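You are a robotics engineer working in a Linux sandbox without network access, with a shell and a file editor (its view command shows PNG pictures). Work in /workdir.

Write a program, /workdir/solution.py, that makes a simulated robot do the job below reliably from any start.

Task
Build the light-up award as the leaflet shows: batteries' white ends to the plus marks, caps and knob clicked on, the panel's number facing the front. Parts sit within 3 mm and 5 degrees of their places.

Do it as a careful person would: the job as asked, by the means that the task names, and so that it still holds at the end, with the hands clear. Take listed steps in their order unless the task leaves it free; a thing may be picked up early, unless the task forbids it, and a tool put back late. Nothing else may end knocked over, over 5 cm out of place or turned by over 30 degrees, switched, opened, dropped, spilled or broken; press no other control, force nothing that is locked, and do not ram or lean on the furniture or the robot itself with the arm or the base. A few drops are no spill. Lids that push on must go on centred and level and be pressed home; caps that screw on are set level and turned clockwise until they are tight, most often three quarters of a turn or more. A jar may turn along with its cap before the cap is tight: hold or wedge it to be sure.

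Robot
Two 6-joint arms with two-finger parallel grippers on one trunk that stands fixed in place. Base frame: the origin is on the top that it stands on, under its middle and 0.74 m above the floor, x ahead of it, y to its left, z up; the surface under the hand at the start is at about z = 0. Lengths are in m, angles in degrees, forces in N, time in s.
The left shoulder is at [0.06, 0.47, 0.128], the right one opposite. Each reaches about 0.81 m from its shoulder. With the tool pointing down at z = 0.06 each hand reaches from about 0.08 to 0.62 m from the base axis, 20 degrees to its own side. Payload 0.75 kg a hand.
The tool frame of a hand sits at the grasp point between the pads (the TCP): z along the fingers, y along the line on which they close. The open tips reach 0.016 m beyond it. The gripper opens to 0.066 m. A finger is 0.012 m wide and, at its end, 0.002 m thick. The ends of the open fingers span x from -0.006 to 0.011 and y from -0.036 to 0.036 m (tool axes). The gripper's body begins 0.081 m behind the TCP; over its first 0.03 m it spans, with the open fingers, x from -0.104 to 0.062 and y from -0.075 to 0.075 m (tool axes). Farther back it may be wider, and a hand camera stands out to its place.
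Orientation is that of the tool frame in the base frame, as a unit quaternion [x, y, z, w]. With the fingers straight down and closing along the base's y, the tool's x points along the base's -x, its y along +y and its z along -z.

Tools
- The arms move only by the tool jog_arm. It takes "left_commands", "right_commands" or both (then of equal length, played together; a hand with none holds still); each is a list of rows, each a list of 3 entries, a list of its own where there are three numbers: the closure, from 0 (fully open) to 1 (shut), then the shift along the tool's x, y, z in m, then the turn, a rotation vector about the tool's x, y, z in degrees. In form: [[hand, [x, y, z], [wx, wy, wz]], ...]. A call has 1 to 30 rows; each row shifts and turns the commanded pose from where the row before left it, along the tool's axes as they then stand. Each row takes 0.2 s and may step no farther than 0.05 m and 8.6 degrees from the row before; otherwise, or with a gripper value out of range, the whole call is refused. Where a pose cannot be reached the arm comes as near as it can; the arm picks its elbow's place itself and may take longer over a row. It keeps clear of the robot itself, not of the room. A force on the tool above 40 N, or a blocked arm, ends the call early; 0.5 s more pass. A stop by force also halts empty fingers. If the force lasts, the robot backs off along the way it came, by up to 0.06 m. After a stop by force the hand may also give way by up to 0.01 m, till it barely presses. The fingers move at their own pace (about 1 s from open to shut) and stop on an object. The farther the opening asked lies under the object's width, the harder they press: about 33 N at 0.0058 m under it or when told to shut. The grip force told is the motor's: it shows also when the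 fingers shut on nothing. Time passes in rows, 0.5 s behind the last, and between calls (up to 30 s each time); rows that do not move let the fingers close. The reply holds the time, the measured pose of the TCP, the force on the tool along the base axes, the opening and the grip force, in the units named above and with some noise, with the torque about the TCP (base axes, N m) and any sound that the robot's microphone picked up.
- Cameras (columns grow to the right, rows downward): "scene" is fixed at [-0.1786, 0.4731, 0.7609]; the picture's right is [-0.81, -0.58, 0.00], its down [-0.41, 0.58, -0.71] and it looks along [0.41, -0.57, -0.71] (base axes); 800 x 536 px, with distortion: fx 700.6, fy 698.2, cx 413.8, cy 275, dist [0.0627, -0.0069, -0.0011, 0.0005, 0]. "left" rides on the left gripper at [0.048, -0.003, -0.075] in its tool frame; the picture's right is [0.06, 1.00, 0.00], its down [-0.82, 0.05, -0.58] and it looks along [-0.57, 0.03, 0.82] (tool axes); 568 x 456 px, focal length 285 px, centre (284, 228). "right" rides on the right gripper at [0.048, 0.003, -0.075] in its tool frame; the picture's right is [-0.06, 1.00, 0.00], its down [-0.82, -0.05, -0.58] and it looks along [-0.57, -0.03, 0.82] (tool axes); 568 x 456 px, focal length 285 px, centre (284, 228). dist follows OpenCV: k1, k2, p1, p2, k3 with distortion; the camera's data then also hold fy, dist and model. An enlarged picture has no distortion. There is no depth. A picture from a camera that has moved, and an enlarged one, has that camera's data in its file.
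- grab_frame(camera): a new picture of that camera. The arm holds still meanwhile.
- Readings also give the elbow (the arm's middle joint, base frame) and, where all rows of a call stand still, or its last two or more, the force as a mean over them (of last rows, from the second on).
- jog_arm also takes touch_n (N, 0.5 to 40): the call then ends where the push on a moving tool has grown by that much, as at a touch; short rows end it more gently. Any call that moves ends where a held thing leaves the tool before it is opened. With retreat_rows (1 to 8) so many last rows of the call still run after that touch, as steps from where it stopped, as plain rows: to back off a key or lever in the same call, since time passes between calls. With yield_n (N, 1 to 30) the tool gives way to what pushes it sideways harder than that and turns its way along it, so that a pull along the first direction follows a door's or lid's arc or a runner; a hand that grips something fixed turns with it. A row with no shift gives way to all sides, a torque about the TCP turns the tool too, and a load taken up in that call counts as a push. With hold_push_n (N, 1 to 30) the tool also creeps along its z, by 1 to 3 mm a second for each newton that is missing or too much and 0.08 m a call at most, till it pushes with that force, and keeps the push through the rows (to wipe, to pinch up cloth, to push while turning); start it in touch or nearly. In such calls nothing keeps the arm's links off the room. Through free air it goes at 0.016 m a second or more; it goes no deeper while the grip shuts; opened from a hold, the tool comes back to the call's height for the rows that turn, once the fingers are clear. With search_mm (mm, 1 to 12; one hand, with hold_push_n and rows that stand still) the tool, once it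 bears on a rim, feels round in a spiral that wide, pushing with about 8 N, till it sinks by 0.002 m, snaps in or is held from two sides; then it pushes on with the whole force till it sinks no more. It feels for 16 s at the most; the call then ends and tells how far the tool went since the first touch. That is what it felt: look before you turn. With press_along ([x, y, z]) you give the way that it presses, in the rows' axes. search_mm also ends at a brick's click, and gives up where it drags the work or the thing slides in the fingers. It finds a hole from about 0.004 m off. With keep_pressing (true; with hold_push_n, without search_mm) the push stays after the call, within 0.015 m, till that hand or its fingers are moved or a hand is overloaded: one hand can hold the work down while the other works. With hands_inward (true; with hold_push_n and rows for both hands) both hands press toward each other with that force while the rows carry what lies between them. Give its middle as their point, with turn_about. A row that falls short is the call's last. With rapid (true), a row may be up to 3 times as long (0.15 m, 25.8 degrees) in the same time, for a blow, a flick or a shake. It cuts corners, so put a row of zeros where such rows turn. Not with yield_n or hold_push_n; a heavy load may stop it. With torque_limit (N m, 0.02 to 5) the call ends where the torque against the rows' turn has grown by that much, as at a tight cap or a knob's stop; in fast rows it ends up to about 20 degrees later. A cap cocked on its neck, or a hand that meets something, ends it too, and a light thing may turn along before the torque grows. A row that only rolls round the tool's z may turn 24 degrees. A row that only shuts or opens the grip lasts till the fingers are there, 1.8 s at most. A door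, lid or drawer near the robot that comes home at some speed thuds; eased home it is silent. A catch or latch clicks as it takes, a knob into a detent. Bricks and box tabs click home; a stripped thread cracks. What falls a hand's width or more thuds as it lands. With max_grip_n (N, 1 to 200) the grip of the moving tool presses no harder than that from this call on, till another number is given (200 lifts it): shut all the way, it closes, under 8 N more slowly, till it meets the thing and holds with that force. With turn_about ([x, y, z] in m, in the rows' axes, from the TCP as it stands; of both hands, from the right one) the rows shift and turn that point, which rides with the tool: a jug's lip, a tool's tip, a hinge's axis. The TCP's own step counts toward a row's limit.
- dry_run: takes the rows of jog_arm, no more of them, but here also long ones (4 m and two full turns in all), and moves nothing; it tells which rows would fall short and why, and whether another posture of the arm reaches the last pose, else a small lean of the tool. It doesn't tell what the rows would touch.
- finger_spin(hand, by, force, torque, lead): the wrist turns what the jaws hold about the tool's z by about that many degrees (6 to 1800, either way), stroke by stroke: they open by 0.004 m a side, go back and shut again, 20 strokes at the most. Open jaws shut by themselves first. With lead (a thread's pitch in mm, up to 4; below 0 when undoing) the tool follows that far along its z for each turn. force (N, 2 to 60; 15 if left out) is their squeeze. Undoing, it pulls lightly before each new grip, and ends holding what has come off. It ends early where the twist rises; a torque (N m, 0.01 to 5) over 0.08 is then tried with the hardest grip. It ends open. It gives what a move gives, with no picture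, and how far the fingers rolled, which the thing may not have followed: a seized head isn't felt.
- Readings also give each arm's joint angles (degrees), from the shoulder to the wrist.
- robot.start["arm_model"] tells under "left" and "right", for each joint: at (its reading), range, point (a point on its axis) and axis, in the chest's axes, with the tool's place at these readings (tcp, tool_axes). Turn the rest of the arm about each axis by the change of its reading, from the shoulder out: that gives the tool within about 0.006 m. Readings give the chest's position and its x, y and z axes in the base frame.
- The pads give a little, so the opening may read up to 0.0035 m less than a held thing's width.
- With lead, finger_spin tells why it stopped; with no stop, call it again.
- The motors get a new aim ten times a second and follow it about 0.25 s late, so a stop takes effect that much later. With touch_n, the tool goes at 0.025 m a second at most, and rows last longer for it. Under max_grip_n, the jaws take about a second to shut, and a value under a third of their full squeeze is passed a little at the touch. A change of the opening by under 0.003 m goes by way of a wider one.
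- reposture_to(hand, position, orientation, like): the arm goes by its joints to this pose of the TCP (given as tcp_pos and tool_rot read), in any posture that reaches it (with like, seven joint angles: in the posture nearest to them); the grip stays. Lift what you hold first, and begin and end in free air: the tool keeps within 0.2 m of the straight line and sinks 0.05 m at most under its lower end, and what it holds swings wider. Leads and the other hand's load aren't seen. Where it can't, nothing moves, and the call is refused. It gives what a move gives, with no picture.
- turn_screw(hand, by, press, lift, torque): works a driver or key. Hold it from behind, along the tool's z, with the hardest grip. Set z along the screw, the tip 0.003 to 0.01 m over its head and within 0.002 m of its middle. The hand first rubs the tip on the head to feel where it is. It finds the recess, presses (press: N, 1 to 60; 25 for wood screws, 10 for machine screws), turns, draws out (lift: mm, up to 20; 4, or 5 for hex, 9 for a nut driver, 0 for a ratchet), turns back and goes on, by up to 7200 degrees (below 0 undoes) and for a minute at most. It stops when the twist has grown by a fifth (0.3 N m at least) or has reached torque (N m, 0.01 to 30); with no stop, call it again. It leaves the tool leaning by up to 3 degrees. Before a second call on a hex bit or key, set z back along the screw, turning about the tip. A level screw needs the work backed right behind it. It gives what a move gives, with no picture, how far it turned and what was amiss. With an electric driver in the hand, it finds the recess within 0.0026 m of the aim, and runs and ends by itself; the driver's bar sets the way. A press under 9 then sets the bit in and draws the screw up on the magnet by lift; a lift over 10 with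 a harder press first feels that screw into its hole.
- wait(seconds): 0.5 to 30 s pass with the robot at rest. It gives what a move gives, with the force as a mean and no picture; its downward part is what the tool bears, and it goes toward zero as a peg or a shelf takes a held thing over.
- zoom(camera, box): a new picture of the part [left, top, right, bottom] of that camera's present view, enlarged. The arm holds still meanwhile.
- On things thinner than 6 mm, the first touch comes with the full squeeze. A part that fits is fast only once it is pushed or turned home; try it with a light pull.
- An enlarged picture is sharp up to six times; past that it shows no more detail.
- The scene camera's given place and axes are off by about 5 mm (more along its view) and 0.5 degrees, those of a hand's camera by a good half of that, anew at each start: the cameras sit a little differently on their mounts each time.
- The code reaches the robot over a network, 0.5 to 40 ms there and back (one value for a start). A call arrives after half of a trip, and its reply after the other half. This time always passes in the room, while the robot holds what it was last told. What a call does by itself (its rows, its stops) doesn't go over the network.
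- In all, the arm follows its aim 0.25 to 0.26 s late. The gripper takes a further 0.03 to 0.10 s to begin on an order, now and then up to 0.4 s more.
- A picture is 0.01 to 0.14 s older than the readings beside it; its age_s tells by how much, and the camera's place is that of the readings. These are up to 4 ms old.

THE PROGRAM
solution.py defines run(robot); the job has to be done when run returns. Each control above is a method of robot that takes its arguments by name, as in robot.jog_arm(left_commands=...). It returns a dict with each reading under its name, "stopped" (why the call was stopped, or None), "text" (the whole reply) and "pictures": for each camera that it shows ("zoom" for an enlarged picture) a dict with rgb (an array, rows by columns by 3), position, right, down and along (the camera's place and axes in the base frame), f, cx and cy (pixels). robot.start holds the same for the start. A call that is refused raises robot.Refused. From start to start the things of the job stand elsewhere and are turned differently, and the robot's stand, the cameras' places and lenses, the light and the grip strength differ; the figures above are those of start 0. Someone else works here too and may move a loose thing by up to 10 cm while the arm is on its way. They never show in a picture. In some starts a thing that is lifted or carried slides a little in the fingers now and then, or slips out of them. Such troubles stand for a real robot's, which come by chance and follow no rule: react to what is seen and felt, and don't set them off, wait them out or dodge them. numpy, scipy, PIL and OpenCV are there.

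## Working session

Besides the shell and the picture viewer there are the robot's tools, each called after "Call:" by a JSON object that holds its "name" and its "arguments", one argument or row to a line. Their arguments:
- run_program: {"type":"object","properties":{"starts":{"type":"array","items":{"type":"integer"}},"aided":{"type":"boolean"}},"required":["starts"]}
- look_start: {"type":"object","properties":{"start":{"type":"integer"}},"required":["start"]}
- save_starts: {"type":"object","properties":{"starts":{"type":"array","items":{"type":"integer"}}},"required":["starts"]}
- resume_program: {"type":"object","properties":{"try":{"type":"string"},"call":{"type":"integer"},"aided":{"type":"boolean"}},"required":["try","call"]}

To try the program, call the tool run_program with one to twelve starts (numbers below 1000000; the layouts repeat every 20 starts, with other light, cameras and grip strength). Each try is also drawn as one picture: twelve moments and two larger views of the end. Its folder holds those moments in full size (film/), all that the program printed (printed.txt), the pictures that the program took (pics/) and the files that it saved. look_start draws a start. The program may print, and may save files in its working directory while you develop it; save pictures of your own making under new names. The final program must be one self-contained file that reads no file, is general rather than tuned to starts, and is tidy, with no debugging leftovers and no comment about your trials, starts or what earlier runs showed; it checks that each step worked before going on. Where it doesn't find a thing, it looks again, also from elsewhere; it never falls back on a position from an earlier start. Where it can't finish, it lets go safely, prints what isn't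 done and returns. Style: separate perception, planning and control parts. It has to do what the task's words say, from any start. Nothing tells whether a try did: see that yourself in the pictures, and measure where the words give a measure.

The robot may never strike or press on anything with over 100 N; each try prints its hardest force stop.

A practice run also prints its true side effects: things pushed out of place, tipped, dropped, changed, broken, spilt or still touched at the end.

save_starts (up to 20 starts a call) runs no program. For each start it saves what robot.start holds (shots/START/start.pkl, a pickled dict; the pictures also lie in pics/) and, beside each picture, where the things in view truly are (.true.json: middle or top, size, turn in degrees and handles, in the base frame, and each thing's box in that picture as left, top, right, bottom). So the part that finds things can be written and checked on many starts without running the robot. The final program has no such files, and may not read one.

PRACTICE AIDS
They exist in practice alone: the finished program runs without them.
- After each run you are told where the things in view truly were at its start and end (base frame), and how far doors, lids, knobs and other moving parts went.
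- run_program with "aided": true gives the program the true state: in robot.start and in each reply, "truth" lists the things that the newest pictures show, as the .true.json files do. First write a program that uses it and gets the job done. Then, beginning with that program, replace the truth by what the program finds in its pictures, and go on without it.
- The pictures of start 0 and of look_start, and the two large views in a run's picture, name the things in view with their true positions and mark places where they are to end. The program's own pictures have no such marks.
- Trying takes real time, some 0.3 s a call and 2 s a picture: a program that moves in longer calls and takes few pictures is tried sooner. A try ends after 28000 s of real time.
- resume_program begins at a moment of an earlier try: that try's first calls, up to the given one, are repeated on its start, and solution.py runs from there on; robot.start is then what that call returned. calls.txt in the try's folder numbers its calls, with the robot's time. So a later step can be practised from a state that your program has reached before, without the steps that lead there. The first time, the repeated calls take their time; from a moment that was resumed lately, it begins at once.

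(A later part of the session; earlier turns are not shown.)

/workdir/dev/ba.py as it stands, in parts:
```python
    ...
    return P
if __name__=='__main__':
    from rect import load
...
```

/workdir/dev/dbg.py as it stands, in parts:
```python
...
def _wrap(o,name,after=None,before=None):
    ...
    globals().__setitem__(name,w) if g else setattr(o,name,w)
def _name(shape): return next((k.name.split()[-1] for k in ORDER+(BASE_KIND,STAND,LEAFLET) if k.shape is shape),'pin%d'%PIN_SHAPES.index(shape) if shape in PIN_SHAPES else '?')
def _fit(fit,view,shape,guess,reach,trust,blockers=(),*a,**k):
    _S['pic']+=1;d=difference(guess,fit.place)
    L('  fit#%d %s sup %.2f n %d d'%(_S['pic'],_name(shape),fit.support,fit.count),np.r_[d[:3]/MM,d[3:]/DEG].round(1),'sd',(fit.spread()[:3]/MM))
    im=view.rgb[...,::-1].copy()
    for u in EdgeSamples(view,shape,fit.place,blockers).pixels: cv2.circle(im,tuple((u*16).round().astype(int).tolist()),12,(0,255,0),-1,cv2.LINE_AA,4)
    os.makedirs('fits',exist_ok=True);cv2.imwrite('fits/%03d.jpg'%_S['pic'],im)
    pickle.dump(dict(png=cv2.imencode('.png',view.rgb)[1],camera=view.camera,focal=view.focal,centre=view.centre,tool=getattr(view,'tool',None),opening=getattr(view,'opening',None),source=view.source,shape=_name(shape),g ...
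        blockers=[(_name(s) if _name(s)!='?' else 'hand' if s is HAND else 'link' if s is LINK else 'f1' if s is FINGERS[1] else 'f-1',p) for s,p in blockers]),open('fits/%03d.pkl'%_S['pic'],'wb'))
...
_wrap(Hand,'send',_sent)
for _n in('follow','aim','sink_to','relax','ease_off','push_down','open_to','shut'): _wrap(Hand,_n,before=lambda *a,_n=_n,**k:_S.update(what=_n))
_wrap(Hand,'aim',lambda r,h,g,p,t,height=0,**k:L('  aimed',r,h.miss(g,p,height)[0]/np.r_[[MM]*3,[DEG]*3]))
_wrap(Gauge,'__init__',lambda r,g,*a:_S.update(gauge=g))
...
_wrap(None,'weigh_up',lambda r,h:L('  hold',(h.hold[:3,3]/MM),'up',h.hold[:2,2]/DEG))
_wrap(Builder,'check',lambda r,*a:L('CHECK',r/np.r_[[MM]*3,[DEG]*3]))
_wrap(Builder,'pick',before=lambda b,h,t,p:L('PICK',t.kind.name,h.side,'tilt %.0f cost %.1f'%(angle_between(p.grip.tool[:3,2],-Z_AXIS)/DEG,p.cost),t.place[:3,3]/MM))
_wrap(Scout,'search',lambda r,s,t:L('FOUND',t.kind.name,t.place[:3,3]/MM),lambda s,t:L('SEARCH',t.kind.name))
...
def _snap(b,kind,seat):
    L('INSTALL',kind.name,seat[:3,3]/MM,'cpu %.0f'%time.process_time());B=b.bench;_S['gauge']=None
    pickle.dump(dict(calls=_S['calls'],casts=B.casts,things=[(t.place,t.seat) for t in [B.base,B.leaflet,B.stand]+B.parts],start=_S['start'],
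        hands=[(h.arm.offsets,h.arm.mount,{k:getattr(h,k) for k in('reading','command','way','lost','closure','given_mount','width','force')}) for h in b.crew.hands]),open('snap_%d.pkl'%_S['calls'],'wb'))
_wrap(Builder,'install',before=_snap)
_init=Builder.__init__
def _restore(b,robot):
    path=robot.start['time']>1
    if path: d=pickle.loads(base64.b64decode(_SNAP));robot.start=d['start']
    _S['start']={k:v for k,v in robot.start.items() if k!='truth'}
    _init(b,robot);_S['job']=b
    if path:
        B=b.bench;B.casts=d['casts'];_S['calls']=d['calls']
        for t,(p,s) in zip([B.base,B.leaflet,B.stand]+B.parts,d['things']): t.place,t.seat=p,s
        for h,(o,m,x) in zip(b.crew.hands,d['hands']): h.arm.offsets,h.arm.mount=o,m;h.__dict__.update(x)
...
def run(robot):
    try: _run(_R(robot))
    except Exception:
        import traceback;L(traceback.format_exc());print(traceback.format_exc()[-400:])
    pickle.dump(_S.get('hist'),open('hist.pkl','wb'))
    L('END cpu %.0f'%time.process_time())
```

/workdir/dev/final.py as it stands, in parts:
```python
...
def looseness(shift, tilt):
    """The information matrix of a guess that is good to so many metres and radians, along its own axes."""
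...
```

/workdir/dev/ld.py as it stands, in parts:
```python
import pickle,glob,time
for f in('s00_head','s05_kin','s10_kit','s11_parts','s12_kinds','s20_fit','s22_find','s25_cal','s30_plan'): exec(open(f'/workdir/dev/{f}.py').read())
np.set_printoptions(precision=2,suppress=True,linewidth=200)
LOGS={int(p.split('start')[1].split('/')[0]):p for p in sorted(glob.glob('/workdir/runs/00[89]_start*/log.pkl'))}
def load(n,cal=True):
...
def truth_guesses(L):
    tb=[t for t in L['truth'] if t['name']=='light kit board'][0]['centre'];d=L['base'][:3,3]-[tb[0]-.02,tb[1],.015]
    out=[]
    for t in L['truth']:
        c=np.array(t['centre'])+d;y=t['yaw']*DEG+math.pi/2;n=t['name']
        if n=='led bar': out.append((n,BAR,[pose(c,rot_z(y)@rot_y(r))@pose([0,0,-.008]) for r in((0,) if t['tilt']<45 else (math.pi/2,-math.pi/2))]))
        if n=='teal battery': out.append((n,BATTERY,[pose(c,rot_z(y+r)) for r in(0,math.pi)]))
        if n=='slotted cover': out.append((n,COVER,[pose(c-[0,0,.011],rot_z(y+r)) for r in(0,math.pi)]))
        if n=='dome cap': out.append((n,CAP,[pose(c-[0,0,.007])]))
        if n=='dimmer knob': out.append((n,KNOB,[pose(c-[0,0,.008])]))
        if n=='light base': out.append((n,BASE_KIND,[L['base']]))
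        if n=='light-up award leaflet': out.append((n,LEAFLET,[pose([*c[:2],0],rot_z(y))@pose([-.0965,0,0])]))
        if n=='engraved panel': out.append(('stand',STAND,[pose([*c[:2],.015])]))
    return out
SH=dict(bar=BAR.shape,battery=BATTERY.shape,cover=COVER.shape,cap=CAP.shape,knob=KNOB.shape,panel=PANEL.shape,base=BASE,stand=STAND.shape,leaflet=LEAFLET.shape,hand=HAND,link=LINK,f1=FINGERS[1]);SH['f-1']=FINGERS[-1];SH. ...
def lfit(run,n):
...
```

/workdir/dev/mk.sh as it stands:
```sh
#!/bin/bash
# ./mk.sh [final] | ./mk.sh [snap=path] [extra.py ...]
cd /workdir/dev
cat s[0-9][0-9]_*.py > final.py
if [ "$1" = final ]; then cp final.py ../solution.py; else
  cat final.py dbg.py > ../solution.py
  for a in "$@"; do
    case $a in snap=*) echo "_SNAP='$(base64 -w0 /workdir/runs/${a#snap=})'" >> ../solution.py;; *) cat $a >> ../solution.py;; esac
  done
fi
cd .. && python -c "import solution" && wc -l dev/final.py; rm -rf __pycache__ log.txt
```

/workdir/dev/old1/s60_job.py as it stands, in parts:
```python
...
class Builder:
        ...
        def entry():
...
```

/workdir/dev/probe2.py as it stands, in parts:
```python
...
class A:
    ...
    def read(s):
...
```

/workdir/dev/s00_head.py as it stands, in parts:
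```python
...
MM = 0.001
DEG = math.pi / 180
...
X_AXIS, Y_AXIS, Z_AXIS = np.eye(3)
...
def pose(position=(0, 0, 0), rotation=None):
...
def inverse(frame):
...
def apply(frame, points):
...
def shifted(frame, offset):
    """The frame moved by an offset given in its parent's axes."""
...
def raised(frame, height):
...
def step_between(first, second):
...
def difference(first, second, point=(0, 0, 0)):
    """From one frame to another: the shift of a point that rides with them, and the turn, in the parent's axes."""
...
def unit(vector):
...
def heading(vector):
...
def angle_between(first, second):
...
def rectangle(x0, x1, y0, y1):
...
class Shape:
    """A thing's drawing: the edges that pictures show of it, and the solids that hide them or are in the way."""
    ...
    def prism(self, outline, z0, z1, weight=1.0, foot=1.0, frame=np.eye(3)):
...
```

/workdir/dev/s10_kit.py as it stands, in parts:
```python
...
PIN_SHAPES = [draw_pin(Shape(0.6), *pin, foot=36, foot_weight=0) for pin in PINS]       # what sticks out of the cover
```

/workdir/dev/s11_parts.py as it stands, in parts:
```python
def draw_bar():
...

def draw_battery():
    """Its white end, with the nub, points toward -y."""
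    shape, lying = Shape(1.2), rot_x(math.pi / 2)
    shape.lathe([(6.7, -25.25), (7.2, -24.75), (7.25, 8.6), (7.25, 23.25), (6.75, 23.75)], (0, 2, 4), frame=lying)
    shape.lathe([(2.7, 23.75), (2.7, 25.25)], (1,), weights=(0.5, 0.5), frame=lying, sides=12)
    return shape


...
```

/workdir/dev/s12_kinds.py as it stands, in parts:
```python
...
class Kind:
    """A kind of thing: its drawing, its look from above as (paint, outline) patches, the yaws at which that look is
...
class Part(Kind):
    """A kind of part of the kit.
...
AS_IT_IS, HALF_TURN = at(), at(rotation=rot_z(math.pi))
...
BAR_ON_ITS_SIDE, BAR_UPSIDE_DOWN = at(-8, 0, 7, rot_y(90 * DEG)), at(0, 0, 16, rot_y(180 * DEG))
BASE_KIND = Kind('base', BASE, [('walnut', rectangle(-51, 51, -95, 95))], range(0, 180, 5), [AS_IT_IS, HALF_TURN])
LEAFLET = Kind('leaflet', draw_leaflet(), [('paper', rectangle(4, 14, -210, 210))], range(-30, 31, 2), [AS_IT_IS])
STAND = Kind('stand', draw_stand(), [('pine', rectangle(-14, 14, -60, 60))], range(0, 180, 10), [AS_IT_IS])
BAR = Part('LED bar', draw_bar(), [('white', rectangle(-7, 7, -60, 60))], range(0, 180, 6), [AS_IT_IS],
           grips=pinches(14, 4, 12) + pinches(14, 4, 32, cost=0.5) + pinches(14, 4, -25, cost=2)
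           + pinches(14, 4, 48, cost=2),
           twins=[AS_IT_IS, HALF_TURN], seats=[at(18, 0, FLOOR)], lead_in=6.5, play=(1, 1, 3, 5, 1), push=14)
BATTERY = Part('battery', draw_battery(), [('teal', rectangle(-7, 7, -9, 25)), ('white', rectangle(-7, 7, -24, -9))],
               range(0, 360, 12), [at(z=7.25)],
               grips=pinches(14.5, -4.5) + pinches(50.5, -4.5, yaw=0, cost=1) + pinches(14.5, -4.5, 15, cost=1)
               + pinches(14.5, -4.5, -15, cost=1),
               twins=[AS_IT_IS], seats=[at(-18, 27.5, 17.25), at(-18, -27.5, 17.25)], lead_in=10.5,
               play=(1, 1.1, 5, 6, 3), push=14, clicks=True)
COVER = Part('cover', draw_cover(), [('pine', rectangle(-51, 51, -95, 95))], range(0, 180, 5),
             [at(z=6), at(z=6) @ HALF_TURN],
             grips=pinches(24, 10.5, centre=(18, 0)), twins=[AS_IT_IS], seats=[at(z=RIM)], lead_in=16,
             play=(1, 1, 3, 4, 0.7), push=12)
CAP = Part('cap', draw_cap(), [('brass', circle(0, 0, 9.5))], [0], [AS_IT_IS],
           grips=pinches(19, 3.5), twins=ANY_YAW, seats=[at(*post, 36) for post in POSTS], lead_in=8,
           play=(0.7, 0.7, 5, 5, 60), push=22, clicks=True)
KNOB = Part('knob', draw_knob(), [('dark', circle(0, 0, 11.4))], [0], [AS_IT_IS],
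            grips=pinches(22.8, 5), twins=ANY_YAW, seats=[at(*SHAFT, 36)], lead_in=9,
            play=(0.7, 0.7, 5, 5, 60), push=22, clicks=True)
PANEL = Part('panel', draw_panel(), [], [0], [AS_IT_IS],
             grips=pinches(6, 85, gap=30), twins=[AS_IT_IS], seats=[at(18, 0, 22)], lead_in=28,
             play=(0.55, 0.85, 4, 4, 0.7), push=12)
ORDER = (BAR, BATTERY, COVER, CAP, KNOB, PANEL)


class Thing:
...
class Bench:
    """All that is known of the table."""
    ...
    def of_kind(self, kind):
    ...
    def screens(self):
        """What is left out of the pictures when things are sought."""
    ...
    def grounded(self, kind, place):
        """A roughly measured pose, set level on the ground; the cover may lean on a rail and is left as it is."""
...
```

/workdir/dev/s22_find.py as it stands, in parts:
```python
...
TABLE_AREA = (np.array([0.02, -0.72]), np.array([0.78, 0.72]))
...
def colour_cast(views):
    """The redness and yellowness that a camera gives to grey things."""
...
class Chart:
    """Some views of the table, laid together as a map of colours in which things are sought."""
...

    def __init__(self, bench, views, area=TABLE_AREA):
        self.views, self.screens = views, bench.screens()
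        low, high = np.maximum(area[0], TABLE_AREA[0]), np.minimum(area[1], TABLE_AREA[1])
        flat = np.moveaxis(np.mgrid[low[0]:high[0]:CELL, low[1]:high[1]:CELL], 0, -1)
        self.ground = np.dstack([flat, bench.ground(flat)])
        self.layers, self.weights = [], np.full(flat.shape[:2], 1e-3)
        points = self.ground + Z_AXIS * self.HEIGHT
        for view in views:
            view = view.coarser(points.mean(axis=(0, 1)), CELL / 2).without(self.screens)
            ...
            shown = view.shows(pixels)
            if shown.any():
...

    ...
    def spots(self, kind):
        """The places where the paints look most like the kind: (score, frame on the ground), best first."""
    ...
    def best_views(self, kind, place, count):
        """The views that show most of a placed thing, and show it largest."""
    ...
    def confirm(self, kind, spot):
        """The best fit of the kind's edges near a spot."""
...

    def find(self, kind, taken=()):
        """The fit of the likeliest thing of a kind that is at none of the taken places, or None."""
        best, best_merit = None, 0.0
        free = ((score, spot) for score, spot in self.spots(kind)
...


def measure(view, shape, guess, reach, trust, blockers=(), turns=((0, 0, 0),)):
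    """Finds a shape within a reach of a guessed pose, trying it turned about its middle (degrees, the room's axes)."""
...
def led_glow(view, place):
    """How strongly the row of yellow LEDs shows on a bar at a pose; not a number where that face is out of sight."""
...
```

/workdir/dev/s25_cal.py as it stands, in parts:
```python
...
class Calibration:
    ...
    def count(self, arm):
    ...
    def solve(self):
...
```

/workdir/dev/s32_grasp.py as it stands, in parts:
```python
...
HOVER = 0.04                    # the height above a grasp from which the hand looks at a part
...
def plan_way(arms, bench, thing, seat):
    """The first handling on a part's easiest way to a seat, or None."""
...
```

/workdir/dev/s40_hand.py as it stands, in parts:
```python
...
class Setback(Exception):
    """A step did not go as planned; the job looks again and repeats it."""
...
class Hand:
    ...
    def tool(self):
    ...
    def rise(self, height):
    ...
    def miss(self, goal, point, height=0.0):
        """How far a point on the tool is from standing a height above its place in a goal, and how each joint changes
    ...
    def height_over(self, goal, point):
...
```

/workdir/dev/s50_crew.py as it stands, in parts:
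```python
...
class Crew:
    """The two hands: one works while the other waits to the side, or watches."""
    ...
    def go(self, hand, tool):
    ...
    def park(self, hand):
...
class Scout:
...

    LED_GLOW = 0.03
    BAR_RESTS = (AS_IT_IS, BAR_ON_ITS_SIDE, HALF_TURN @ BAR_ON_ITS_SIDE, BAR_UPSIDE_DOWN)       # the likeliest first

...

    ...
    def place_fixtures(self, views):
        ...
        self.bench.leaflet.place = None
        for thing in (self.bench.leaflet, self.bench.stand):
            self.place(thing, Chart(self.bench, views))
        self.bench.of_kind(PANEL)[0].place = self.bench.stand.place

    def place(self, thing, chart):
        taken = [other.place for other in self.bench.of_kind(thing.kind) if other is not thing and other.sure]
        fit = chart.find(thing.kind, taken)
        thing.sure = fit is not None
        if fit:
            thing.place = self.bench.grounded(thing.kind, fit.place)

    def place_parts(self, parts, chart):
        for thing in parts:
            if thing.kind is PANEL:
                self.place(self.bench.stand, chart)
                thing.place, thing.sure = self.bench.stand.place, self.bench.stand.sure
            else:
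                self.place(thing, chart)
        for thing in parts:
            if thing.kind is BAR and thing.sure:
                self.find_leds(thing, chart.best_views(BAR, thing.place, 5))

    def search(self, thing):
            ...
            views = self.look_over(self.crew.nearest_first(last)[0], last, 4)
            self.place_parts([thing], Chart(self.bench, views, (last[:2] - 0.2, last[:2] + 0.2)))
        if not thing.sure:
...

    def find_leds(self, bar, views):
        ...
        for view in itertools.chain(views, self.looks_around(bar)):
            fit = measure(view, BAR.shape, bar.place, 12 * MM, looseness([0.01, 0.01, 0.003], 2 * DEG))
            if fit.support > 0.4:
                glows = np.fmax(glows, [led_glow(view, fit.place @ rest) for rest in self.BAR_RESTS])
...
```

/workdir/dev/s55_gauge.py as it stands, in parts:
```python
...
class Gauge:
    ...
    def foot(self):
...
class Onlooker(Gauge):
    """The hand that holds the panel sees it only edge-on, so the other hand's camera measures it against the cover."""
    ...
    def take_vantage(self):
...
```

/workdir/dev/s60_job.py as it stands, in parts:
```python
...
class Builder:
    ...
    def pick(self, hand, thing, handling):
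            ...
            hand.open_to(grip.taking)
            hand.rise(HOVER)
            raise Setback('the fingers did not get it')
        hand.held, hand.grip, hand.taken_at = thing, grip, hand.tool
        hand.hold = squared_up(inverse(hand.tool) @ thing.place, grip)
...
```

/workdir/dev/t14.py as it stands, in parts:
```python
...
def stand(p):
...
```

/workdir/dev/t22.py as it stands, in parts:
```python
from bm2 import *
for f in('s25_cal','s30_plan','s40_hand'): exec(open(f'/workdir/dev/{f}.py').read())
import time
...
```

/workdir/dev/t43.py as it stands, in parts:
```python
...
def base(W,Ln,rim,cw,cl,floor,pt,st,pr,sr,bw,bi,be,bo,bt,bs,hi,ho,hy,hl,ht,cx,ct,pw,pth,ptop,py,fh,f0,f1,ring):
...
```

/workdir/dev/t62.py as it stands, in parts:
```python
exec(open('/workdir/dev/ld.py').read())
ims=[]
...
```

```bash
cd /workdir/dev; python - <<'E'
def sub(f,a,b):
    f='/workdir/dev/'+f;s=open(f).read();assert s.count(a)==1,(f,a,s.count(a));open(f,'w').write(s.replace(a,b))
sub('s11_parts.py','''def draw_battery():''','''def draw_rod():
    """The bar's outline, whichever way up it lies."""
    shape = Shape(2)
    shape.prism(rectangle(-7.3, 7.3, -59.8, 59.8), 0.3, 14.8, foot=0.5)
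    return shape


def draw_battery():''')
sub('s12_kinds.py',"BAR = Part('LED bar', draw_bar(), [('white', rectangle(-7, 7, -60, 60))], range(0, 180, 6), [AS_IT_IS],\n",
"ROD = Kind('LED bar', draw_rod(), [('white', rectangle(-7, 7, -60, 60))], range(0, 180, 6), [AS_IT_IS])\nBAR = Part('LED bar', draw_bar(), [], [0], [AS_IT_IS],\n")
sub('s12_kinds.py',"ORDER = (BAR, BATTERY, COVER, CAP, KNOB, PANEL)\n","ORDER = (BAR, BATTERY, COVER, CAP, KNOB, PANEL)\nSOUGHT_AS = {BAR: ROD, PANEL: STAND}\n")
sub('s50_crew.py',"fit = chart.find(thing.kind, taken)\n        thing.sure = fit is not None\n        if fit:\n            thing.place = self.bench.grounded(thing.kind, fit.place)\n",
"fit = chart.find(SOUGHT_AS.get(thing.kind, thing.kind), taken)\n        thing.sure = fit is not None\n        if fit:\n            thing.place = self.bench.grounded(thing.kind, fit.place)\n        if thing.kind is PANEL:\n            self.bench.stand.place = thing.place\n")
sub('s50_crew.py','''        for thing in (self.bench.leaflet, self.bench.stand):
            self.place(thing, Chart(self.bench, views))
        self.bench.of_kind(PANEL)[0].place = self.bench.stand.place
''','''        for thing in (self.bench.leaflet, *self.bench.of_kind(PANEL)):
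            self.place(thing, Chart(self.bench, views))
''')
sub('s50_crew.py','''            if thing.kind is PANEL:
                self.place(self.bench.stand, chart)
                thing.place, thing.sure = self.bench.stand.place, self.bench.stand.sure
            else:
                self.place(thing, chart)
''','''            self.place(thing, chart)
''')
sub('s50_crew.py',"chart.best_views(BAR, thing.place, 5)","chart.best_views(ROD, thing.place, 5)")
sub('s50_crew.py',"fit = measure(view, BAR.shape, bar.place, 12 * MM, looseness([0.01, 0.01, 0.003], 2 * DEG))\n            if fit.support > 0.4:","fit = measure(view, ROD.shape, bar.place, 12 * MM, looseness([0.01, 0.01, 0.003], 1 * DEG))\n            if fit.support > 0.5:")
sub('s50_crew.py',"LED_GLOW = 0.03","LED_GLOW = 0.015")
E
cat > t61.py <<'E'
exec(open('/workdir/dev/ld.py').read())
import sys
RESTS=(AS_IT_IS, BAR_ON_ITS_SIDE, HALF_TURN @ BAR_ON_ITS_SIDE, BAR_UPSIDE_DOWN)
for n in list(LOGS)[int(sys.argv[1])::2]:
    L,arms,V=load(n);b=Bench();b.base.place=L['base'];G=truth_guesses(L)
    for a in arms: b.casts[a.side]=colour_cast([v for v in V if v.arm is a][:8])
    f=Chart(b,V).find(LEAFLET);b.leaflet.place=b.grounded(LEAFLET,f.place);C=Chart(b,V)
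    print(n,end=' ')
    for kind in(LEAFLET,BASE_KIND,STAND,ROD,BATTERY,COVER,CAP,KNOB):
        tr=[apply(g[0],k.middle) for _,k,g in G if k is (BAR if kind is ROD else kind)];good=[];bad=[0]
        if not tr: continue
        for s,p in itertools.islice(C.spots(kind),5):
            f=C.confirm(kind,p)
            if f:
                d=min(np.linalg.norm(apply(f.place,kind.middle)[:2]-t[:2]) for t in tr)
                if d<.015: good.append((s*f.support**2,s,f.support))
                elif d>kind.radius*1.5 and f.support>.55: bad.append(s*f.support**2)
        good=sorted(good)[::-1][:len(tr)]
        print(kind.name[-4:],'%.2f(%.2f,%.2f)'%good[-1] if len(good)==len(tr) else 'MISS','>%.2f |'%max(bad),end=' ')
    f=C.find(ROD);p=b.grounded(BAR,f.place);print('\n     ',end='')
    for v in C.best_views(ROD,p,5):
        g=measure(v,ROD.shape,p,12*MM,looseness([.01,.01,.003],1*DEG))
        print('%.2f'%g.support,' '.join('%3.0f'%(1000*led_glow(v,g.place@r)) for r in RESTS[:3]).replace('nan','  -'),end=' | ')
    print()
E
python t61.py 0 > /tmp/a & python t61.py 1 > /tmp/b; wait; cat /tmp/a /tmp/b
```

```text
106 flet MISS >0.00 | base 0.59(0.64,0.96) >0.00 | tand 0.52(0.65,0.89) >0.18 |  bar 0.18(0.32,0.75) >0.00 | tery 0.34(0.68,0.71) >0.00 | over 0.84(0.87,0.98) >0.05 | cap 0.46(0.58,0.89) >0.00 | knob 0.69(0.74,0.97) >0.00 | 
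     0.69   3   3   - | 0.77   2   1   - | 0.91   1   1   - | 0.68   1   1   - | 0.65   1   2   - | 
101 flet MISS >0.00 | base 0.53(0.65,0.91) >0.00 | tand 0.47(0.63,0.87) >0.00 |  bar 0.67(0.67,1.00) >0.00 | tery 0.48(0.56,0.93) >0.00 | over 0.51(0.85,0.78) >0.00 | cap 0.27(0.46,0.77) >0.00 | knob 0.55(0.64,0.93) >0.00 | 
     0.95  30   -   - | 0.76  34   -   - | 0.86  33   -   0 | 0.83  22   -   - | 0.92  35   0   - | 
104 flet MISS >0.00 | base 0.51(0.57,0.95) >0.00 | tand 0.48(0.56,0.92) >0.00 |  bar 0.67(0.67,1.00) >0.00 | tery 0.38(0.40,0.97) >0.00 | over 0.76(0.87,0.94) >0.00 | cap 0.35(0.47,0.86) >0.00 | knob 0.47(0.51,0.96) >0.06 | 
     1.00  12   -   - | 0.78  84   -   - | 0.84  71   1   - | 0.79  79   -   - | 0.48  79   -   - | 
109 base 0.53(0.64,0.91) >0.00 | tand 0.60(0.68,0.94) >0.00 |  bar 0.57(0.76,0.86) >0.00 | tery 0.48(0.58,0.91) >0.00 | over 0.53(0.84,0.79) >0.00 | cap 0.45(0.46,0.98) >0.00 | knob 0.60(0.65,0.96) >0.08 | 
     0.80  50   -   - | 0.87  34   -   - | 0.90  27   1   - | 0.79  31   -   - | 0.86  42   -   0 | 
115 flet MISS >0.00 | base 0.50(0.57,0.93) >0.00 | tand 0.47(0.60,0.88) >0.12 |  bar 0.47(0.64,0.85) >0.00 | tery 0.30(0.65,0.68) >0.00 | over 0.72(0.74,0.99) >0.00 | cap 0.39(0.49,0.89) >0.00 | knob 0.41(0.42,0.99) >0.09 | 
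     0.92  66   -   - | 0.84  58   -   - | 0.97  55   -   1 | 0.92  45   -   - | 0.96  46   -   1 | 
118 flet MISS >0.00 | base 0.56(0.64,0.94) >0.00 | tand 0.53(0.63,0.91) >0.00 |  bar 0.44(0.61,0.85) >0.00 | tery 0.43(0.53,0.90) >0.00 | over 0.71(0.96,0.86) >0.00 | cap 0.37(0.54,0.83) >0.00 | knob 0.60(0.65,0.96) >0.09 | 
     0.66  97   -   - | 0.86  39   -   1 | 0.99  47   -   2 | 0.96  37   -   0 | 0.99  32   -   1 | 
100 flet MISS >0.00 | base 0.49(0.56,0.94) >0.00 | tand 0.47(0.57,0.90) >0.00 |  bar 0.58(0.66,0.94) >0.00 | tery 0.43(0.64,0.81) >0.00 | over 0.81(0.88,0.96) >0.00 | cap 0.16(0.39,0.64) >0.00 | knob 0.34(0.39,0.93) >0.00 | 
     0.97  53   -   - | 0.78  76   -   - | 0.89  11   -   - | 0.97   4   -   - | 0.82  72   4   - | 
103 flet MISS >0.00 | base 0.52(0.57,0.95) >0.00 | tand 0.43(0.57,0.87) >0.00 |  bar 0.40(0.61,0.81) >0.20 | tery 0.39(0.52,0.87) >0.00 | over 0.68(0.86,0.89) >0.00 | cap 0.43(0.44,0.99) >0.00 | knob 0.40(0.44,0.95) >0.09 | 
     0.75  59   -   - | 0.82  58   -   - | 0.93   0   -   - | 0.79  34   -   - | 0.86  56   -   - | 
108 flet MISS >0.15 | base 0.53(0.60,0.95) >0.00 | tand 0.55(0.63,0.93) >0.00 |  bar 0.59(0.87,0.82) >0.00 | tery 0.25(0.33,0.88) >0.00 | over 0.87(0.91,0.97) >0.00 | cap 0.48(0.53,0.95) >0.06 | knob 0.57(0.63,0.95) >0.00 | 
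     0.67   1   -   - | 0.64   1   -   - | 0.84   1   -   2 | 0.84   0   -   - | 0.86   1   -   5 | 
112 flet MISS >0.08 | base 0.56(0.65,0.93) >0.00 | tand 0.48(0.61,0.89) >0.14 |  bar 0.54(0.93,0.76) >0.00 | tery 0.45(0.65,0.83) >0.00 | over 0.62(0.85,0.86) >0.00 | cap 0.38(0.38,1.00) >0.00 | knob 0.46(0.58,0.90) >0.08 | 
     0.70   0   -   - | 0.66   0   -   - | 0.95   0   -   1 | 0.97   0   -   - | 0.81   -   -   - | 
117 flet MISS >0.00 | base 0.52(0.57,0.95) >0.00 | tand 0.40(0.53,0.87) >0.11 |  bar 0.30(0.40,0.86) >0.00 | tery 0.30(0.41,0.86) >0.00 | over 0.70(0.81,0.93) >0.00 | cap 0.36(0.44,0.91) >0.00 | knob 0.45(0.46,1.00) >0.00 | 
     0.86  31   1   - | 0.66  19   1   - | 0.81  19   1   - | 0.76  18   4   - | 0.86  22   4   - | 
```

```bash
cd /workdir/dev; python - <<'E'
def sub(f,a,b):
    f='/workdir/dev/'+f;s=open(f).read();assert s.count(a)==1,(f,a,s.count(a));open(f,'w').write(s.replace(a,b))
sub('s22_find.py','''    def find(self, kind, taken=()):
        """The fit of the likeliest thing of a kind that is at none of the taken places, or None."""
        best, best_merit = None, 0.0''','''    def find(self, kind, taken=()):
        """The fit of the likeliest thing of a kind that is at none of the taken places, or None."""
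        best, best_merit = None, self.least_merit''')
sub('s22_find.py','''    def __init__(self, bench, views, area=TABLE_AREA):
        self.views, self.screens = views, bench.screens()''','''    def __init__(self, bench, views, area=TABLE_AREA, least_merit=0.0):
        self.views, self.screens, self.least_merit = views, bench.screens(), least_merit''')
sub('s50_crew.py',"(last[:2] - 0.2, last[:2] + 0.2)))","(last[:2] - 0.2, last[:2] + 0.2), least_merit=0.18))")
sub('s60_job.py',"            hand.rise(HOVER)\n            raise Setback('the fingers did not get it')","            hand.rise(HOVER)\n            thing.sure = False\n            raise Setback('the fingers did not get it')")
sub('dbg.py',"ORDER+(BASE_KIND,STAND,LEAFLET) if k.shape is shape)","ORDER+(BASE_KIND,STAND,LEAFLET) if k.shape is shape),'rod' if shape is ROD.shape else '?') if shape not in PIN_SHAPES else next((0 for _ in ())")
sub('dbg.py',"for _n in('follow','aim','sink_to','relax','ease_off','push_down','open_to','shut')","for _n in('follow','correct','sink','ease_off','push_down','open_to','shut','still_holds')")
sub('dbg.py',"_wrap(Hand,'aim',lambda r,h,g,p,t,height=0,**k:L('  aimed',r,h.miss(g,p,height)[0]/np.r_[[MM]*3,[DEG]*3]))",
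"""_U=np.r_[[MM]*3,[DEG]*3]
_wrap(Hand,'aim',lambda r,h,g,p,t,height=0,**k:L('  aimed',h.miss(g,p,height)[0]/_U))
_wrap(Hand,'feel_in',lambda r,h,g,p,*a:L('FEEL',r,_S['calls']-_S['c0'],h.miss(g,p)[0]/_U),lambda *a:_S.update(c0=_S['calls']))
_wrap(Builder,'approach',lambda r,b,h,g,a:L('APPROACH',r,'left %.1f'%((h.height_over(g.entry(),g.foot())+g.kind.lead_in)/MM)))
_wrap(Builder,'press',before=lambda *a:L('PRESS'))
_wrap(Builder,'set_down',before=lambda *a:L('SETDOWN'))
_wrap(Onlooker,'watch',lambda r,g,*a:L('  SEEN',step_between(g.seat,r.place)/_U))
_wrap(None,'led_glow',lambda r,*a:r==r and L('  glow %.3f'%r))""")
sub('dbg.py',"_wrap(Builder,'check',lambda r,*a:L('CHECK',r/np.r_[[MM]*3,[DEG]*3]))","for _c in(Gauge,Onlooker): _wrap(_c,'sight_part',lambda r,g:L('CHECK',g.kind.name,None if r is None else difference(g.aimed,r,g.kind.middle)/_U))")
sub('dbg.py',"'tilt %.0f cost %.1f'%(angle_between(p.grip.tool[:3,2],-Z_AXIS)/DEG,p.cost)","'final' if p.final else 'STOP','tilt %.0f cost %.1f'%(angle_between((p.start@p.grip.tool)[:3,2],-Z_AXIS)/DEG,p.cost)")
sub('dbg.py',"things=[(t.place,t.seat) for","things=[(t.place,t.seat,t.sure) for")
sub('dbg.py',"for t,(p,s) in zip([B.base,B.leaflet,B.stand]+B.parts,d['things']): t.place,t.seat=p,s","for t,(p,s,*u) in zip([B.base,B.leaflet,B.stand]+B.parts,d['things']): t.place,t.seat,t.sure=p,s,(u+[p is not None])[0]\n        b.find_kit=lambda:True;adv=b.advance\n        b.advance=lambda k,s:any(t.seat is not None and np.linalg.norm(t.seat[:3,3]-s[:3,3])<.01 for t in B.of_kind(k)) or adv(k,s)")
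sub('dbg.py',"_wrap(Builder,'install',before=_snap)","_wrap(Builder,'advance',before=_snap)")
s=open('/workdir/dev/dbg.py').read();i=s.index('def _name');j=s.index('def _fit')
s=s[:i]+"def _name(shape): return 'rod' if shape is ROD.shape else next((k.name.split()[-1] for k in ORDER+(BASE_KIND,STAND,LEAFLET) if k.shape is shape),'pin%d'%PIN_SHAPES.index(shape) if shape in PIN_SHAPES else '?')\n"+s[j:]
s=s.replace("    L('END cpu","    L('END calls',_S['calls'])\n    L('END cpu")
open('/workdir/dev/dbg.py','w').write(s)
sub('ld.py',"SH=dict(bar=","SH=dict(rod=ROD.shape,bar=")
E
cat > t32.py <<'E'
exec(open('/workdir/dev/ld.py').read())
for f in('s32_grasp','s40_hand','s50_crew','s55_gauge'): exec(open(f'/workdir/dev/{f}.py').read())
import json,sys
class FR:
    def __init__(s,S): s.start=S
def bench_of(n):
    S=pickle.load(open(f'/workdir/shots/{n}/start.pkl','rb'))
    T={}
    for c in('scene','left','right'):
        j=json.load(open(f'/workdir/shots/{n}/pics/000_{c}.true.json'));j=j if isinstance(j,list) else j.get('things',j.get('truth'))
        for t in j: T[(t['name'],tuple(t['centre']))]=t
    T=list(T.values());c=([t['centre'] for t in T if t['name']=='light base']+[np.array(t['centre'])-[.135,.25,0] for t in T if t['name']=='engraved panel']+[np.array(t['centre'])-[.02,0,0] for t in T if t['name']=='light kit board'])[0];bd=[c[0]+.02,c[1],0];T.append(dict(name='light kit board',centre=bd,yaw=0))
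    L=dict(truth=T,base=pose([bd[0]-.02,bd[1],.015]));G=truth_guesses(L);b=Bench();b.base.place=L['base']
    b.leaflet.place=pose([bd[0]+.195,bd[1],0]);b.stand.place=shifted(b.base.place,[.135,.25,0]);b.parts[-1].place=b.stand.place
    for _,k,g in G:
        if k is LEAFLET: b.leaflet.place=g[0]
        for t in b.parts:
            if t.kind is k and t.place is None: t.place=g[0];break
    crew=Crew(FR(S),b)
    for h in crew.hands:
        h.follow=lambda *legs,h=h:setattr(h,'reading',legs[-1][-1]);h.open_to=lambda w,h=h:setattr(h,'width',w)
    return crew,b
def show(h): return '%s%s%d/%.1f'%('' if h.final else '*%d'%(h.grip.width*1e3),h.arm.side[0],round(angle_between((h.start@h.grip.tool)[:3,2],-Z_AXIS)/DEG),h.cost) if h else 'NONE'
if __name__=='__main__':
  for n in range(int(sys.argv[1]),20,2):
    try: crew,b=bench_of(n)
    except IndexError: print(n,'skip');continue
    print(n,end=': ');t0=time.time()
    for h in crew.hands: crew.park(h)
    for k in ORDER:
        for t,seat in zip(b.of_kind(k),k.seats):
            goal=b.base.place@seat
            if t.place is None: print('?',end=' | ');continue
            for fl in([AS_IT_IS,HALF_TURN] if k in(BATTERY,COVER) or t.place[2,2]<.7 else [AS_IT_IS]):
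                t.place=t.place@fl if t.place[2,2]>.7 else pose(apply(t.place,BAR.middle))@fl@pose(-apply(t.place,BAR.middle))@t.place
                h=plan_way(crew.arms,b,t,goal);print(show(h),end=' ')
                if h:
                    hd=crew.hands[crew.arms.index(h.arm)];hd.width=h.grip.taking
                    try:
                        crew.park(hd.partner);crew.go(hd,raised(h.start@h.grip.tool,HOVER));hd.reading=hd.arm.solve(raised(h.start@h.grip.tool,HOVER if k is PANEL else .025));hd.held,hd.hold,hd.width=t,inverse(h.grip.tool),h.grip.width
                        crew.go(hd,raised(h.goal@h.grip.tool,.025+k.lead_in*h.final))
                        if k is PANEL:
                            o=Onlooker(crew,hd,k,seat);o.take_vantage();c=o.watcher.tool@o.watcher.arm.mount;r=apply(goal,[0,0,.07])-c[:3,3]
                            print('[az %.0f dip %.0f d %.2f]'%(heading(r)/DEG,-math.asin(unit(r)[2])/DEG,np.linalg.norm(r)),b.base.place[:2,3],end='')
                    except Setback as e: print('!!',e,end=' ')
                    hd.held=None;hd.width=h.grip.leaving
            print(end='| ');t.place=goal;t.seat=seat
    print('%.0fs'%(time.time()-t0),flush=True)
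E
./mk.sh; python t32.py 0 > /tmp/a 2>&1 & python t32.py 1 > /tmp/b 2>&1; wait; cat /tmp/a /tmp/b
```

```text
2234 dev/final.py
0: r0/0.4 | l28/3.8 l28/2.8 | l0/0.5 l0/0.3 | r0/0.1 r0/0.1 | r10/0.6 | r0/0.2 | r0/0.1 | l0/0.1 [az 63 dip 30 d 0.27] [0.26 0.  ]| 6s
2: l0/0.3 | l10/1.0 l10/0.9 | r0/0.3 r0/0.3 | r0/0.1 r0/0.2 | r10/0.6 | r0/0.2 | r0/0.1 | l0/0.1 [az 63 dip 30 d 0.27] [0.26 0.  ]| 3s
4: r0/0.3 | l20/3.1 l20/2.7 | l0/0.4 l0/0.3 | r0/0.1 r0/0.1 | r10/0.6 | r0/0.2 | r0/0.1 | l0/0.1 [az 63 dip 30 d 0.27] [0.26 0.  ]| 4s
6: *16l10/0.6 *16l10/0.5 | r0/0.3 r0/0.3 | *14l10/3.0 l28/2.6 | r0/0.1 r0/0.1 | r0/0.2 | r0/0.2 | r0/0.1 | l35/3.3 [az 62 dip 30 d 0.23] [ 0.36 -0.1 ]| 5s
8: *16l0/0.3 *16l0/0.3 | *50l10/3.9 *50l10/3.9 | l10/0.6 l10/0.6 | r10/0.4 r10/0.3 | l20/1.2 | r0/0.2 | r0/0.1 | l10/0.6 [az 62 dip 30 d 0.23] [0.36 0.  ]| 7s
10: l20/2.0 | r28/3.1 r28/2.6 | r0/0.3 r0/0.3 | r0/0.1 r0/0.1 | r0/0.2 | r0/0.2 | r0/0.1 | l35/3.3 [az 62 dip 30 d 0.23] [ 0.36 -0.1 ]| 3s
12: *16l0/0.3 *16l0/0.3 | l0/0.3 l0/0.3 | l0/0.3 l0/0.3 | r20/1.3 r20/1.4 | l10/0.4 | r0/0.3 | r0/0.1 | l0/0.1 [az 63 dip 23 d 0.27] [0.31 0.1 ]| 3s
14: l20/2.0 | r20/1.8 r20/1.9 | r0/0.4 r0/0.4 | r0/0.1 r0/0.1 | r0/0.2 | r0/0.2 | r0/0.1 | l35/3.3 [az 62 dip 30 d 0.23] [ 0.36 -0.1 ]| 2s
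16: r0/0.3 | l10/0.7 l10/0.6 | r0/0.3 r0/0.3 | r0/0.1 r0/0.1 | r0/0.2 | r0/0.2 | r0/0.1 | l28/2.1 [az 62 dip 30 d 0.23] [ 0.31 -0.1 ]| 3s
18: r10/1.3 | r35/4.1 *14r35/6.0 | l28/2.6 *14l10/3.0 | r0/0.1 r0/0.1 | r0/0.2 | r0/0.2 | r0/0.1 | l35/3.3 [az 62 dip 30 d 0.23] [ 0.36 -0.1 ]| 6s
1: l20/2.0 | r10/0.7 r10/0.7 | r0/0.3 r0/0.3 | r0/0.1 r0/0.1 | r0/0.2 | r0/0.2 | r0/0.1 | l35/3.3 [az 62 dip 30 d 0.23] [ 0.36 -0.1 ]| 2s
3: l0/0.3 | l0/0.3 r0/0.3 | l0/0.3 l0/0.3 | r0/0.2 r0/0.1 | l0/0.4 | r0/0.2 | r0/0.1 | l0/0.1 [az 63 dip 30 d 0.27] [0.26 0.  ]| 3s
5: l0/0.4 | r0/0.3 r0/0.3 | l0/0.6 l0/0.3 | r0/0.2 r0/0.1 | r10/0.6 | r0/0.2 | r0/0.1 | l0/0.1 [az 63 dip 30 d 0.27] [0.26 0.  ]| 3s
7: l10/0.6 | l0/0.3 l0/0.3 | l10/0.8 l10/0.6 | r0/0.1 r0/0.1 | r10/0.6 | r0/0.2 | r0/0.1 | l0/0.1 [az 63 dip 30 d 0.27] [0.26 0.  ]| 4s
9: l10/1.1 | l0/0.3 l0/0.3 | l0/0.3 l0/0.4 | r28/4.7 r28/2.2 | l0/0.2 | r10/0.5 | r0/0.3 | l0/0.1 [az 62 dip 30 d 0.23] [0.36 0.1 ]| 3s
11: l20/2.5 | l35/3.8 *50r20/4.6 | l28/2.7 r28/3.2 | r0/0.1 r0/0.1 | r0/0.2 | r0/0.1 | r0/0.1 | l35/3.3 [az 62 dip 30 d 0.23] [ 0.36 -0.1 ]| 7s
13: l0/0.3 | l0/0.3 l0/0.3 | l0/0.3 l0/0.3 | r20/1.2 r20/1.2 | l0/0.2 | r0/0.3 | r0/0.1 | l0/0.1 [az 63 dip 23 d 0.27] [0.31 0.1 ]| 3s
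15: l0/0.3 | l0/0.3 l0/0.5 | l0/0.3 l0/0.3 | r0/0.1 r0/0.1 | r10/0.6 | r0/0.2 | r0/0.1 | l0/0.1 [az 63 dip 30 d 0.27] [0.26 0.  ]| 3s
17: l20/1.9 | *14l20/4.7 *14l20/4.7 | l10/0.6 l10/1.1 | r0/0.1 r0/0.1 | r10/0.6 | r0/0.2 | r0/0.1 | l0/0.1 [az 63 dip 30 d 0.27] [0.26 0.  ]| 11s
19: r0/0.4 | r0/0.3 r0/0.4 | l0/0.3 l0/0.3 | r0/0.1 r0/0.2 | r10/0.6 | r0/0.2 | r0/0.1 | l0/0.1 [az 63 dip 30 d 0.27] [0.26 0.  ]| 3s
```

```bash
cd /workdir/dev; ./mk.sh snap=014_start103/snap_417.pkl; cat > /workdir/dev/lg.sh <<'E'
#!/bin/bash
# lg.sh run [from to] : brief log ; with from/to the full one
f=$(ls -d /workdir/runs/$1*/ | head -1)log.txt
if [ -n "$2" ]; then awk -F'[][]' -v a=$2 -v b=$3 '$2>=a && $2<=b' $f | cut -c1-140; else grep -E 'SETBACK|STOPPED|SEARCH|FOUND|PICK|FEEL|APPROACH|CHECK|PRESS|SETDOWN|END|Error|SOUND|File' $f | cut -c1-130; fi
E
chmod +x lg.sh
```

```text
2234 dev/final.py
```

Call:
{"name": "resume_program", "arguments": {
  "try": "014_start103",
  "call": 417
}}

```text
start 103: the program ran to its end; ended at 719 s after 55 calls; force stops 0; side effects: none; picture: runs/022_start103/film.png
truly, at the start (base frame, m): led bar middle [0.365, 0.065, 0.023], turned 83.0 degrees; slotted cover middle [0.338, -0.319, 0.033], turned 30.0 degrees; engraved panel middle [0.392, 0.25, 0.082], turned -90.0 degrees; teal battery middle [0.134, -0.048, 0.022], turned -6.0 degrees; teal battery middle [0.175, 0.259, 0.022], turned 68.0 degrees; dome cap middle [0.174, -0.09, 0.022], turned 68.0 degrees; dome cap middle [0.192, -0.24, 0.022], turned -90.0 degrees; dimmer knob middle [0.192, -0.31, 0.023], turned -90.0 degrees; light base middle [0.257, 0.0, 0.038], turned -90.0 degrees; light kit board middle [0.277, 0.0, 0.019], turned -90.0 degrees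; light-up award leaflet middle [0.558, 0.0, 0.133], turned -90.0 degrees
truly, at the end (base frame, m): slotted cover middle [0.258, 0.001, 0.054], turned -90.0 degrees; engraved panel middle [0.279, 0.001, 0.104], turned -90.0 degrees; dome cap middle [0.276, -0.081, 0.058], turned 83.0 degrees; dome cap middle [0.276, 0.081, 0.058], turned 90.0 degrees; dimmer knob middle [0.23, -0.081, 0.06], turned 7.0 degrees
The award is built.
```

```bash
cd /workdir/dev; ./lg.sh 022 417 999
```

```text
[417] INSTALL panel [18.  0. 22.] cpu 1
[419] NEWKEY right_mean force [5.46, 0.15, 3.02]
[419] NEWKEY left_mean force [-0.13, 0.1, 0.04]
[419]     r follow [ 267.1 -472.4  280.5] b -9.2 w 30.2
[419] PICK panel left final tilt 0 cost 0.2 [397.98 248.29  15.49]
[420]     l open_to [265.6 472.3 282.4] b -9.0 w 36.2
[421]     l follow [398.9 244.5 155.6] b -1.0 w 36.2
[422]   fit#1 stand sup 0.90 n 183 d [-1.7  0.2 -0.9  0.3 -0.1 -0.2] sd [0.44 0.36 0.54]
[423]     l follow [395.9 245.6 136.1] b -1.1 w 36.2
[424]     l follow [396.7 244.8 119.3] b -0.6 w 36.2
[424]   aimed [-0.4  -0.31 -0.24 -0.09 -0.37  0.1 ]
[425]     l sink [396.5 244.9 118.8] b -1.2 w 36.2
[426]     l sink [396.4 244.8 116.2] b -2.5 w 36.2
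[427]     l shut [395.7 244.3 116.1] b -1.5 w 5.4
[428]     l follow [395.  245.9 153. ] b -9.5 w 5.4 part [131.4 252.   36.4]
[429]     l follow [279.6  -4.8 187.6] b -7.6 w 5.4 part [17.4  2.1 71.1]
[430]     r open_to [ 264.4 -473.   279.9] b -9.3 w 65.9
[432]     r follow [ 167.9 -138.4  199.5] b -4.9 w 65.9
[433]   fit#2 cover sup 0.85 n 608 d [ 3.4  0.7  1.6  0.1 -0.2 -0.3] sd [0.12 0.19 0.2 ]
[433]   fit#3 panel sup 0.67 n 329 d [-2.4 -2.   0.3 -0.5 -0.4 -0.1] sd [0.17 0.44 0.23]
[433]   SEEN [-2.93 -0.01 49.34  0.18 -0.23 -0.44]
[434]     l follow [282.5  -5.9 177.6] b -0.9 w 5.4 part [18.3 -0.2 62. ]
[435]     l correct [281.4  -4.9 168.4] b -1.9 w 5.4 part [16.9 -0.6 52.8]
[436]     l correct [282.   -3.5 174.6] b -8.4 w 5.4 part [17.9  1.  59. ]
[437]     l correct [282.6  -4.9 175.6] b -6.8 w 5.4 part [19.  -1.1 60. ]
[437]   aimed [-0.58  0.18  0.05 -0.07  0.08  0.16]
[438]     l sink [282.6  -5.3 177.8] b -5.4 w 5.4 part [19.1 -1.6 62.1]
[439]     l sink [282.8  -5.7 177.6] b -2.0 w 5.4 part [19.4 -2.3 62. ]
[440]     l sink [283.2  -6.  175.4] b -2.3 w 5.4 part [19.8 -2.3 59.7]
[441]     l sink [283.1  -6.6 171.5] b -4.2 w 5.4 part [19.3 -2.5 55.9]
[442]   fit#4 cover sup 0.75 n 606 d [ 0.2  0.  -0.6 -0.  -0.  -0. ] sd [0.11 0.18 0.19]
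[442]   fit#5 panel sup 0.72 n 326 d [-0.1  0.3 -0.4 -0.1  0.3 -0. ] sd [0.18 0.43 0.26]
[442]   SEEN [ 1.24 -2.16 33.5  -0.84 -0.17 -0.27]
[443]     l correct [282.   -4.9 171.7] b -7.2 w 5.4 part [17.6  0.3 55.7]
[444]     l sink [282.2  -4.9 169.4] b -4.0 w 5.4 part [17.6  0.8 53.5]
[445]     l correct [282.7  -5.2 167.1] b -6.7 w 5.4 part [18.   0.8 51.2]
[446]     l correct [283.   -6.8 167.1] b -2.4 w 5.4 part [18.5 -1.5 51.2]
[447]     l correct [283.2  -6.  166.8] b -5.7 w 5.4 part [18.8 -0.3 50.9]
[448]     l correct [283.1  -6.  166.6] b -2.8 w 5.4 part [18.7 -0.2 50.7]
[449]     l correct [282.5  -6.  166.8] b -5.4 w 5.4 part [18.1 -0.2 50.9]
[450]     l sink [282.4  -6.  166.7] b -2.3 w 5.4 part [17.9 -0.1 50.8]
[451]     l sink [282.3  -6.4 165.2] b -3.5 w 5.4 part [17.8 -0.3 49.3]
[452]     l sink [282.4  -6.7 164.7] b -0.4 w 5.4 part [18.1 -0.7 48.8]
[453]     l correct [282.3  -6.6 162.2] b -2.8 w 5.4 part [17.5 -0.2 46.3]
[453] FEEL True 11 [ 0.31  0.58  3.68  0.03 -0.2  -0.16]
[454]     l push_down [281.9  -6.  159.8] b -1.2 w 5.4 part [16.9  0.9 43.9]
[455]     l push_down [282.1  -6.6 156.8] b -0.5 w 5.4 part [17.1  0.2 40.9]
[456]     l push_down [281.8  -6.1 154.9] b -0.4 w 5.4 part [16.7  1.  39. ]
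[457]     l push_down [281.9  -6.3 150.6] b -0.3 w 5.4 part [16.8  0.8 34.8]
[458]     l push_down [281.9  -6.4 146.5] b -0.3 w 5.4 part [16.8  0.8 30.6]
[459]     l push_down [281.9  -6.3 143.4] b -0.1 w 5.4 part [16.7  1.1 27.6]
[460]     l push_down [281.9  -6.4 141.2] b -0.3 w 5.4 part [16.7  1.  25.4]
[461]     l push_down [282.   -6.3 139. ] b 5.9 w 5.4 part [16.9  1.1 23.2]
[462]     l push_down [282.4  -5.2 138.1] b 8.8 w 5.4 part [17.2  2.1 22.2]
[463]     l push_down [282.3  -5.2 138.2] b 4.3 w 5.4 part [17.1  2.1 22.3]
[464]     l push_down [282.1  -5.2 138.1] b 14.8 w 5.4 part [16.9  2.1 22.3]
[465]     l ease_off [282.1  -5.3 138.1] b -0.3 w 5.4 part [16.9  2.1 22.3]
[465] APPROACH True left 0.3
[466]     l open_to [281.6  -5.3 136.1] b -2.7 w 24.3
[467]     l follow [282.3  -5.4 173.9] b -7.1 w 24.3
[468]   fit#6 cover sup 0.80 n 604 d [-0.6  0.   0.3  0.   0.   0.3] sd [0.09 0.15 0.16]
[468]   fit#7 panel sup 0.71 n 264 d [-0.9  0.1  0.9 -0.1  2.9 -0.2] sd [0.21 0.46 0.26]
[468]   SEEN [-0.85  0.07  0.88 -0.07  2.85 -0.19]
[468] CHECK panel [ 2.48  0.15  0.8  -0.07  2.85 -0.19]
[470]     l follow [266.4 472.  280.6] b -7.7 w 24.3
[472]     r follow [ 273.1 -470.1  273. ] b -12.3 w 65.9
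[472] END calls 472
[472] END cpu 2
```

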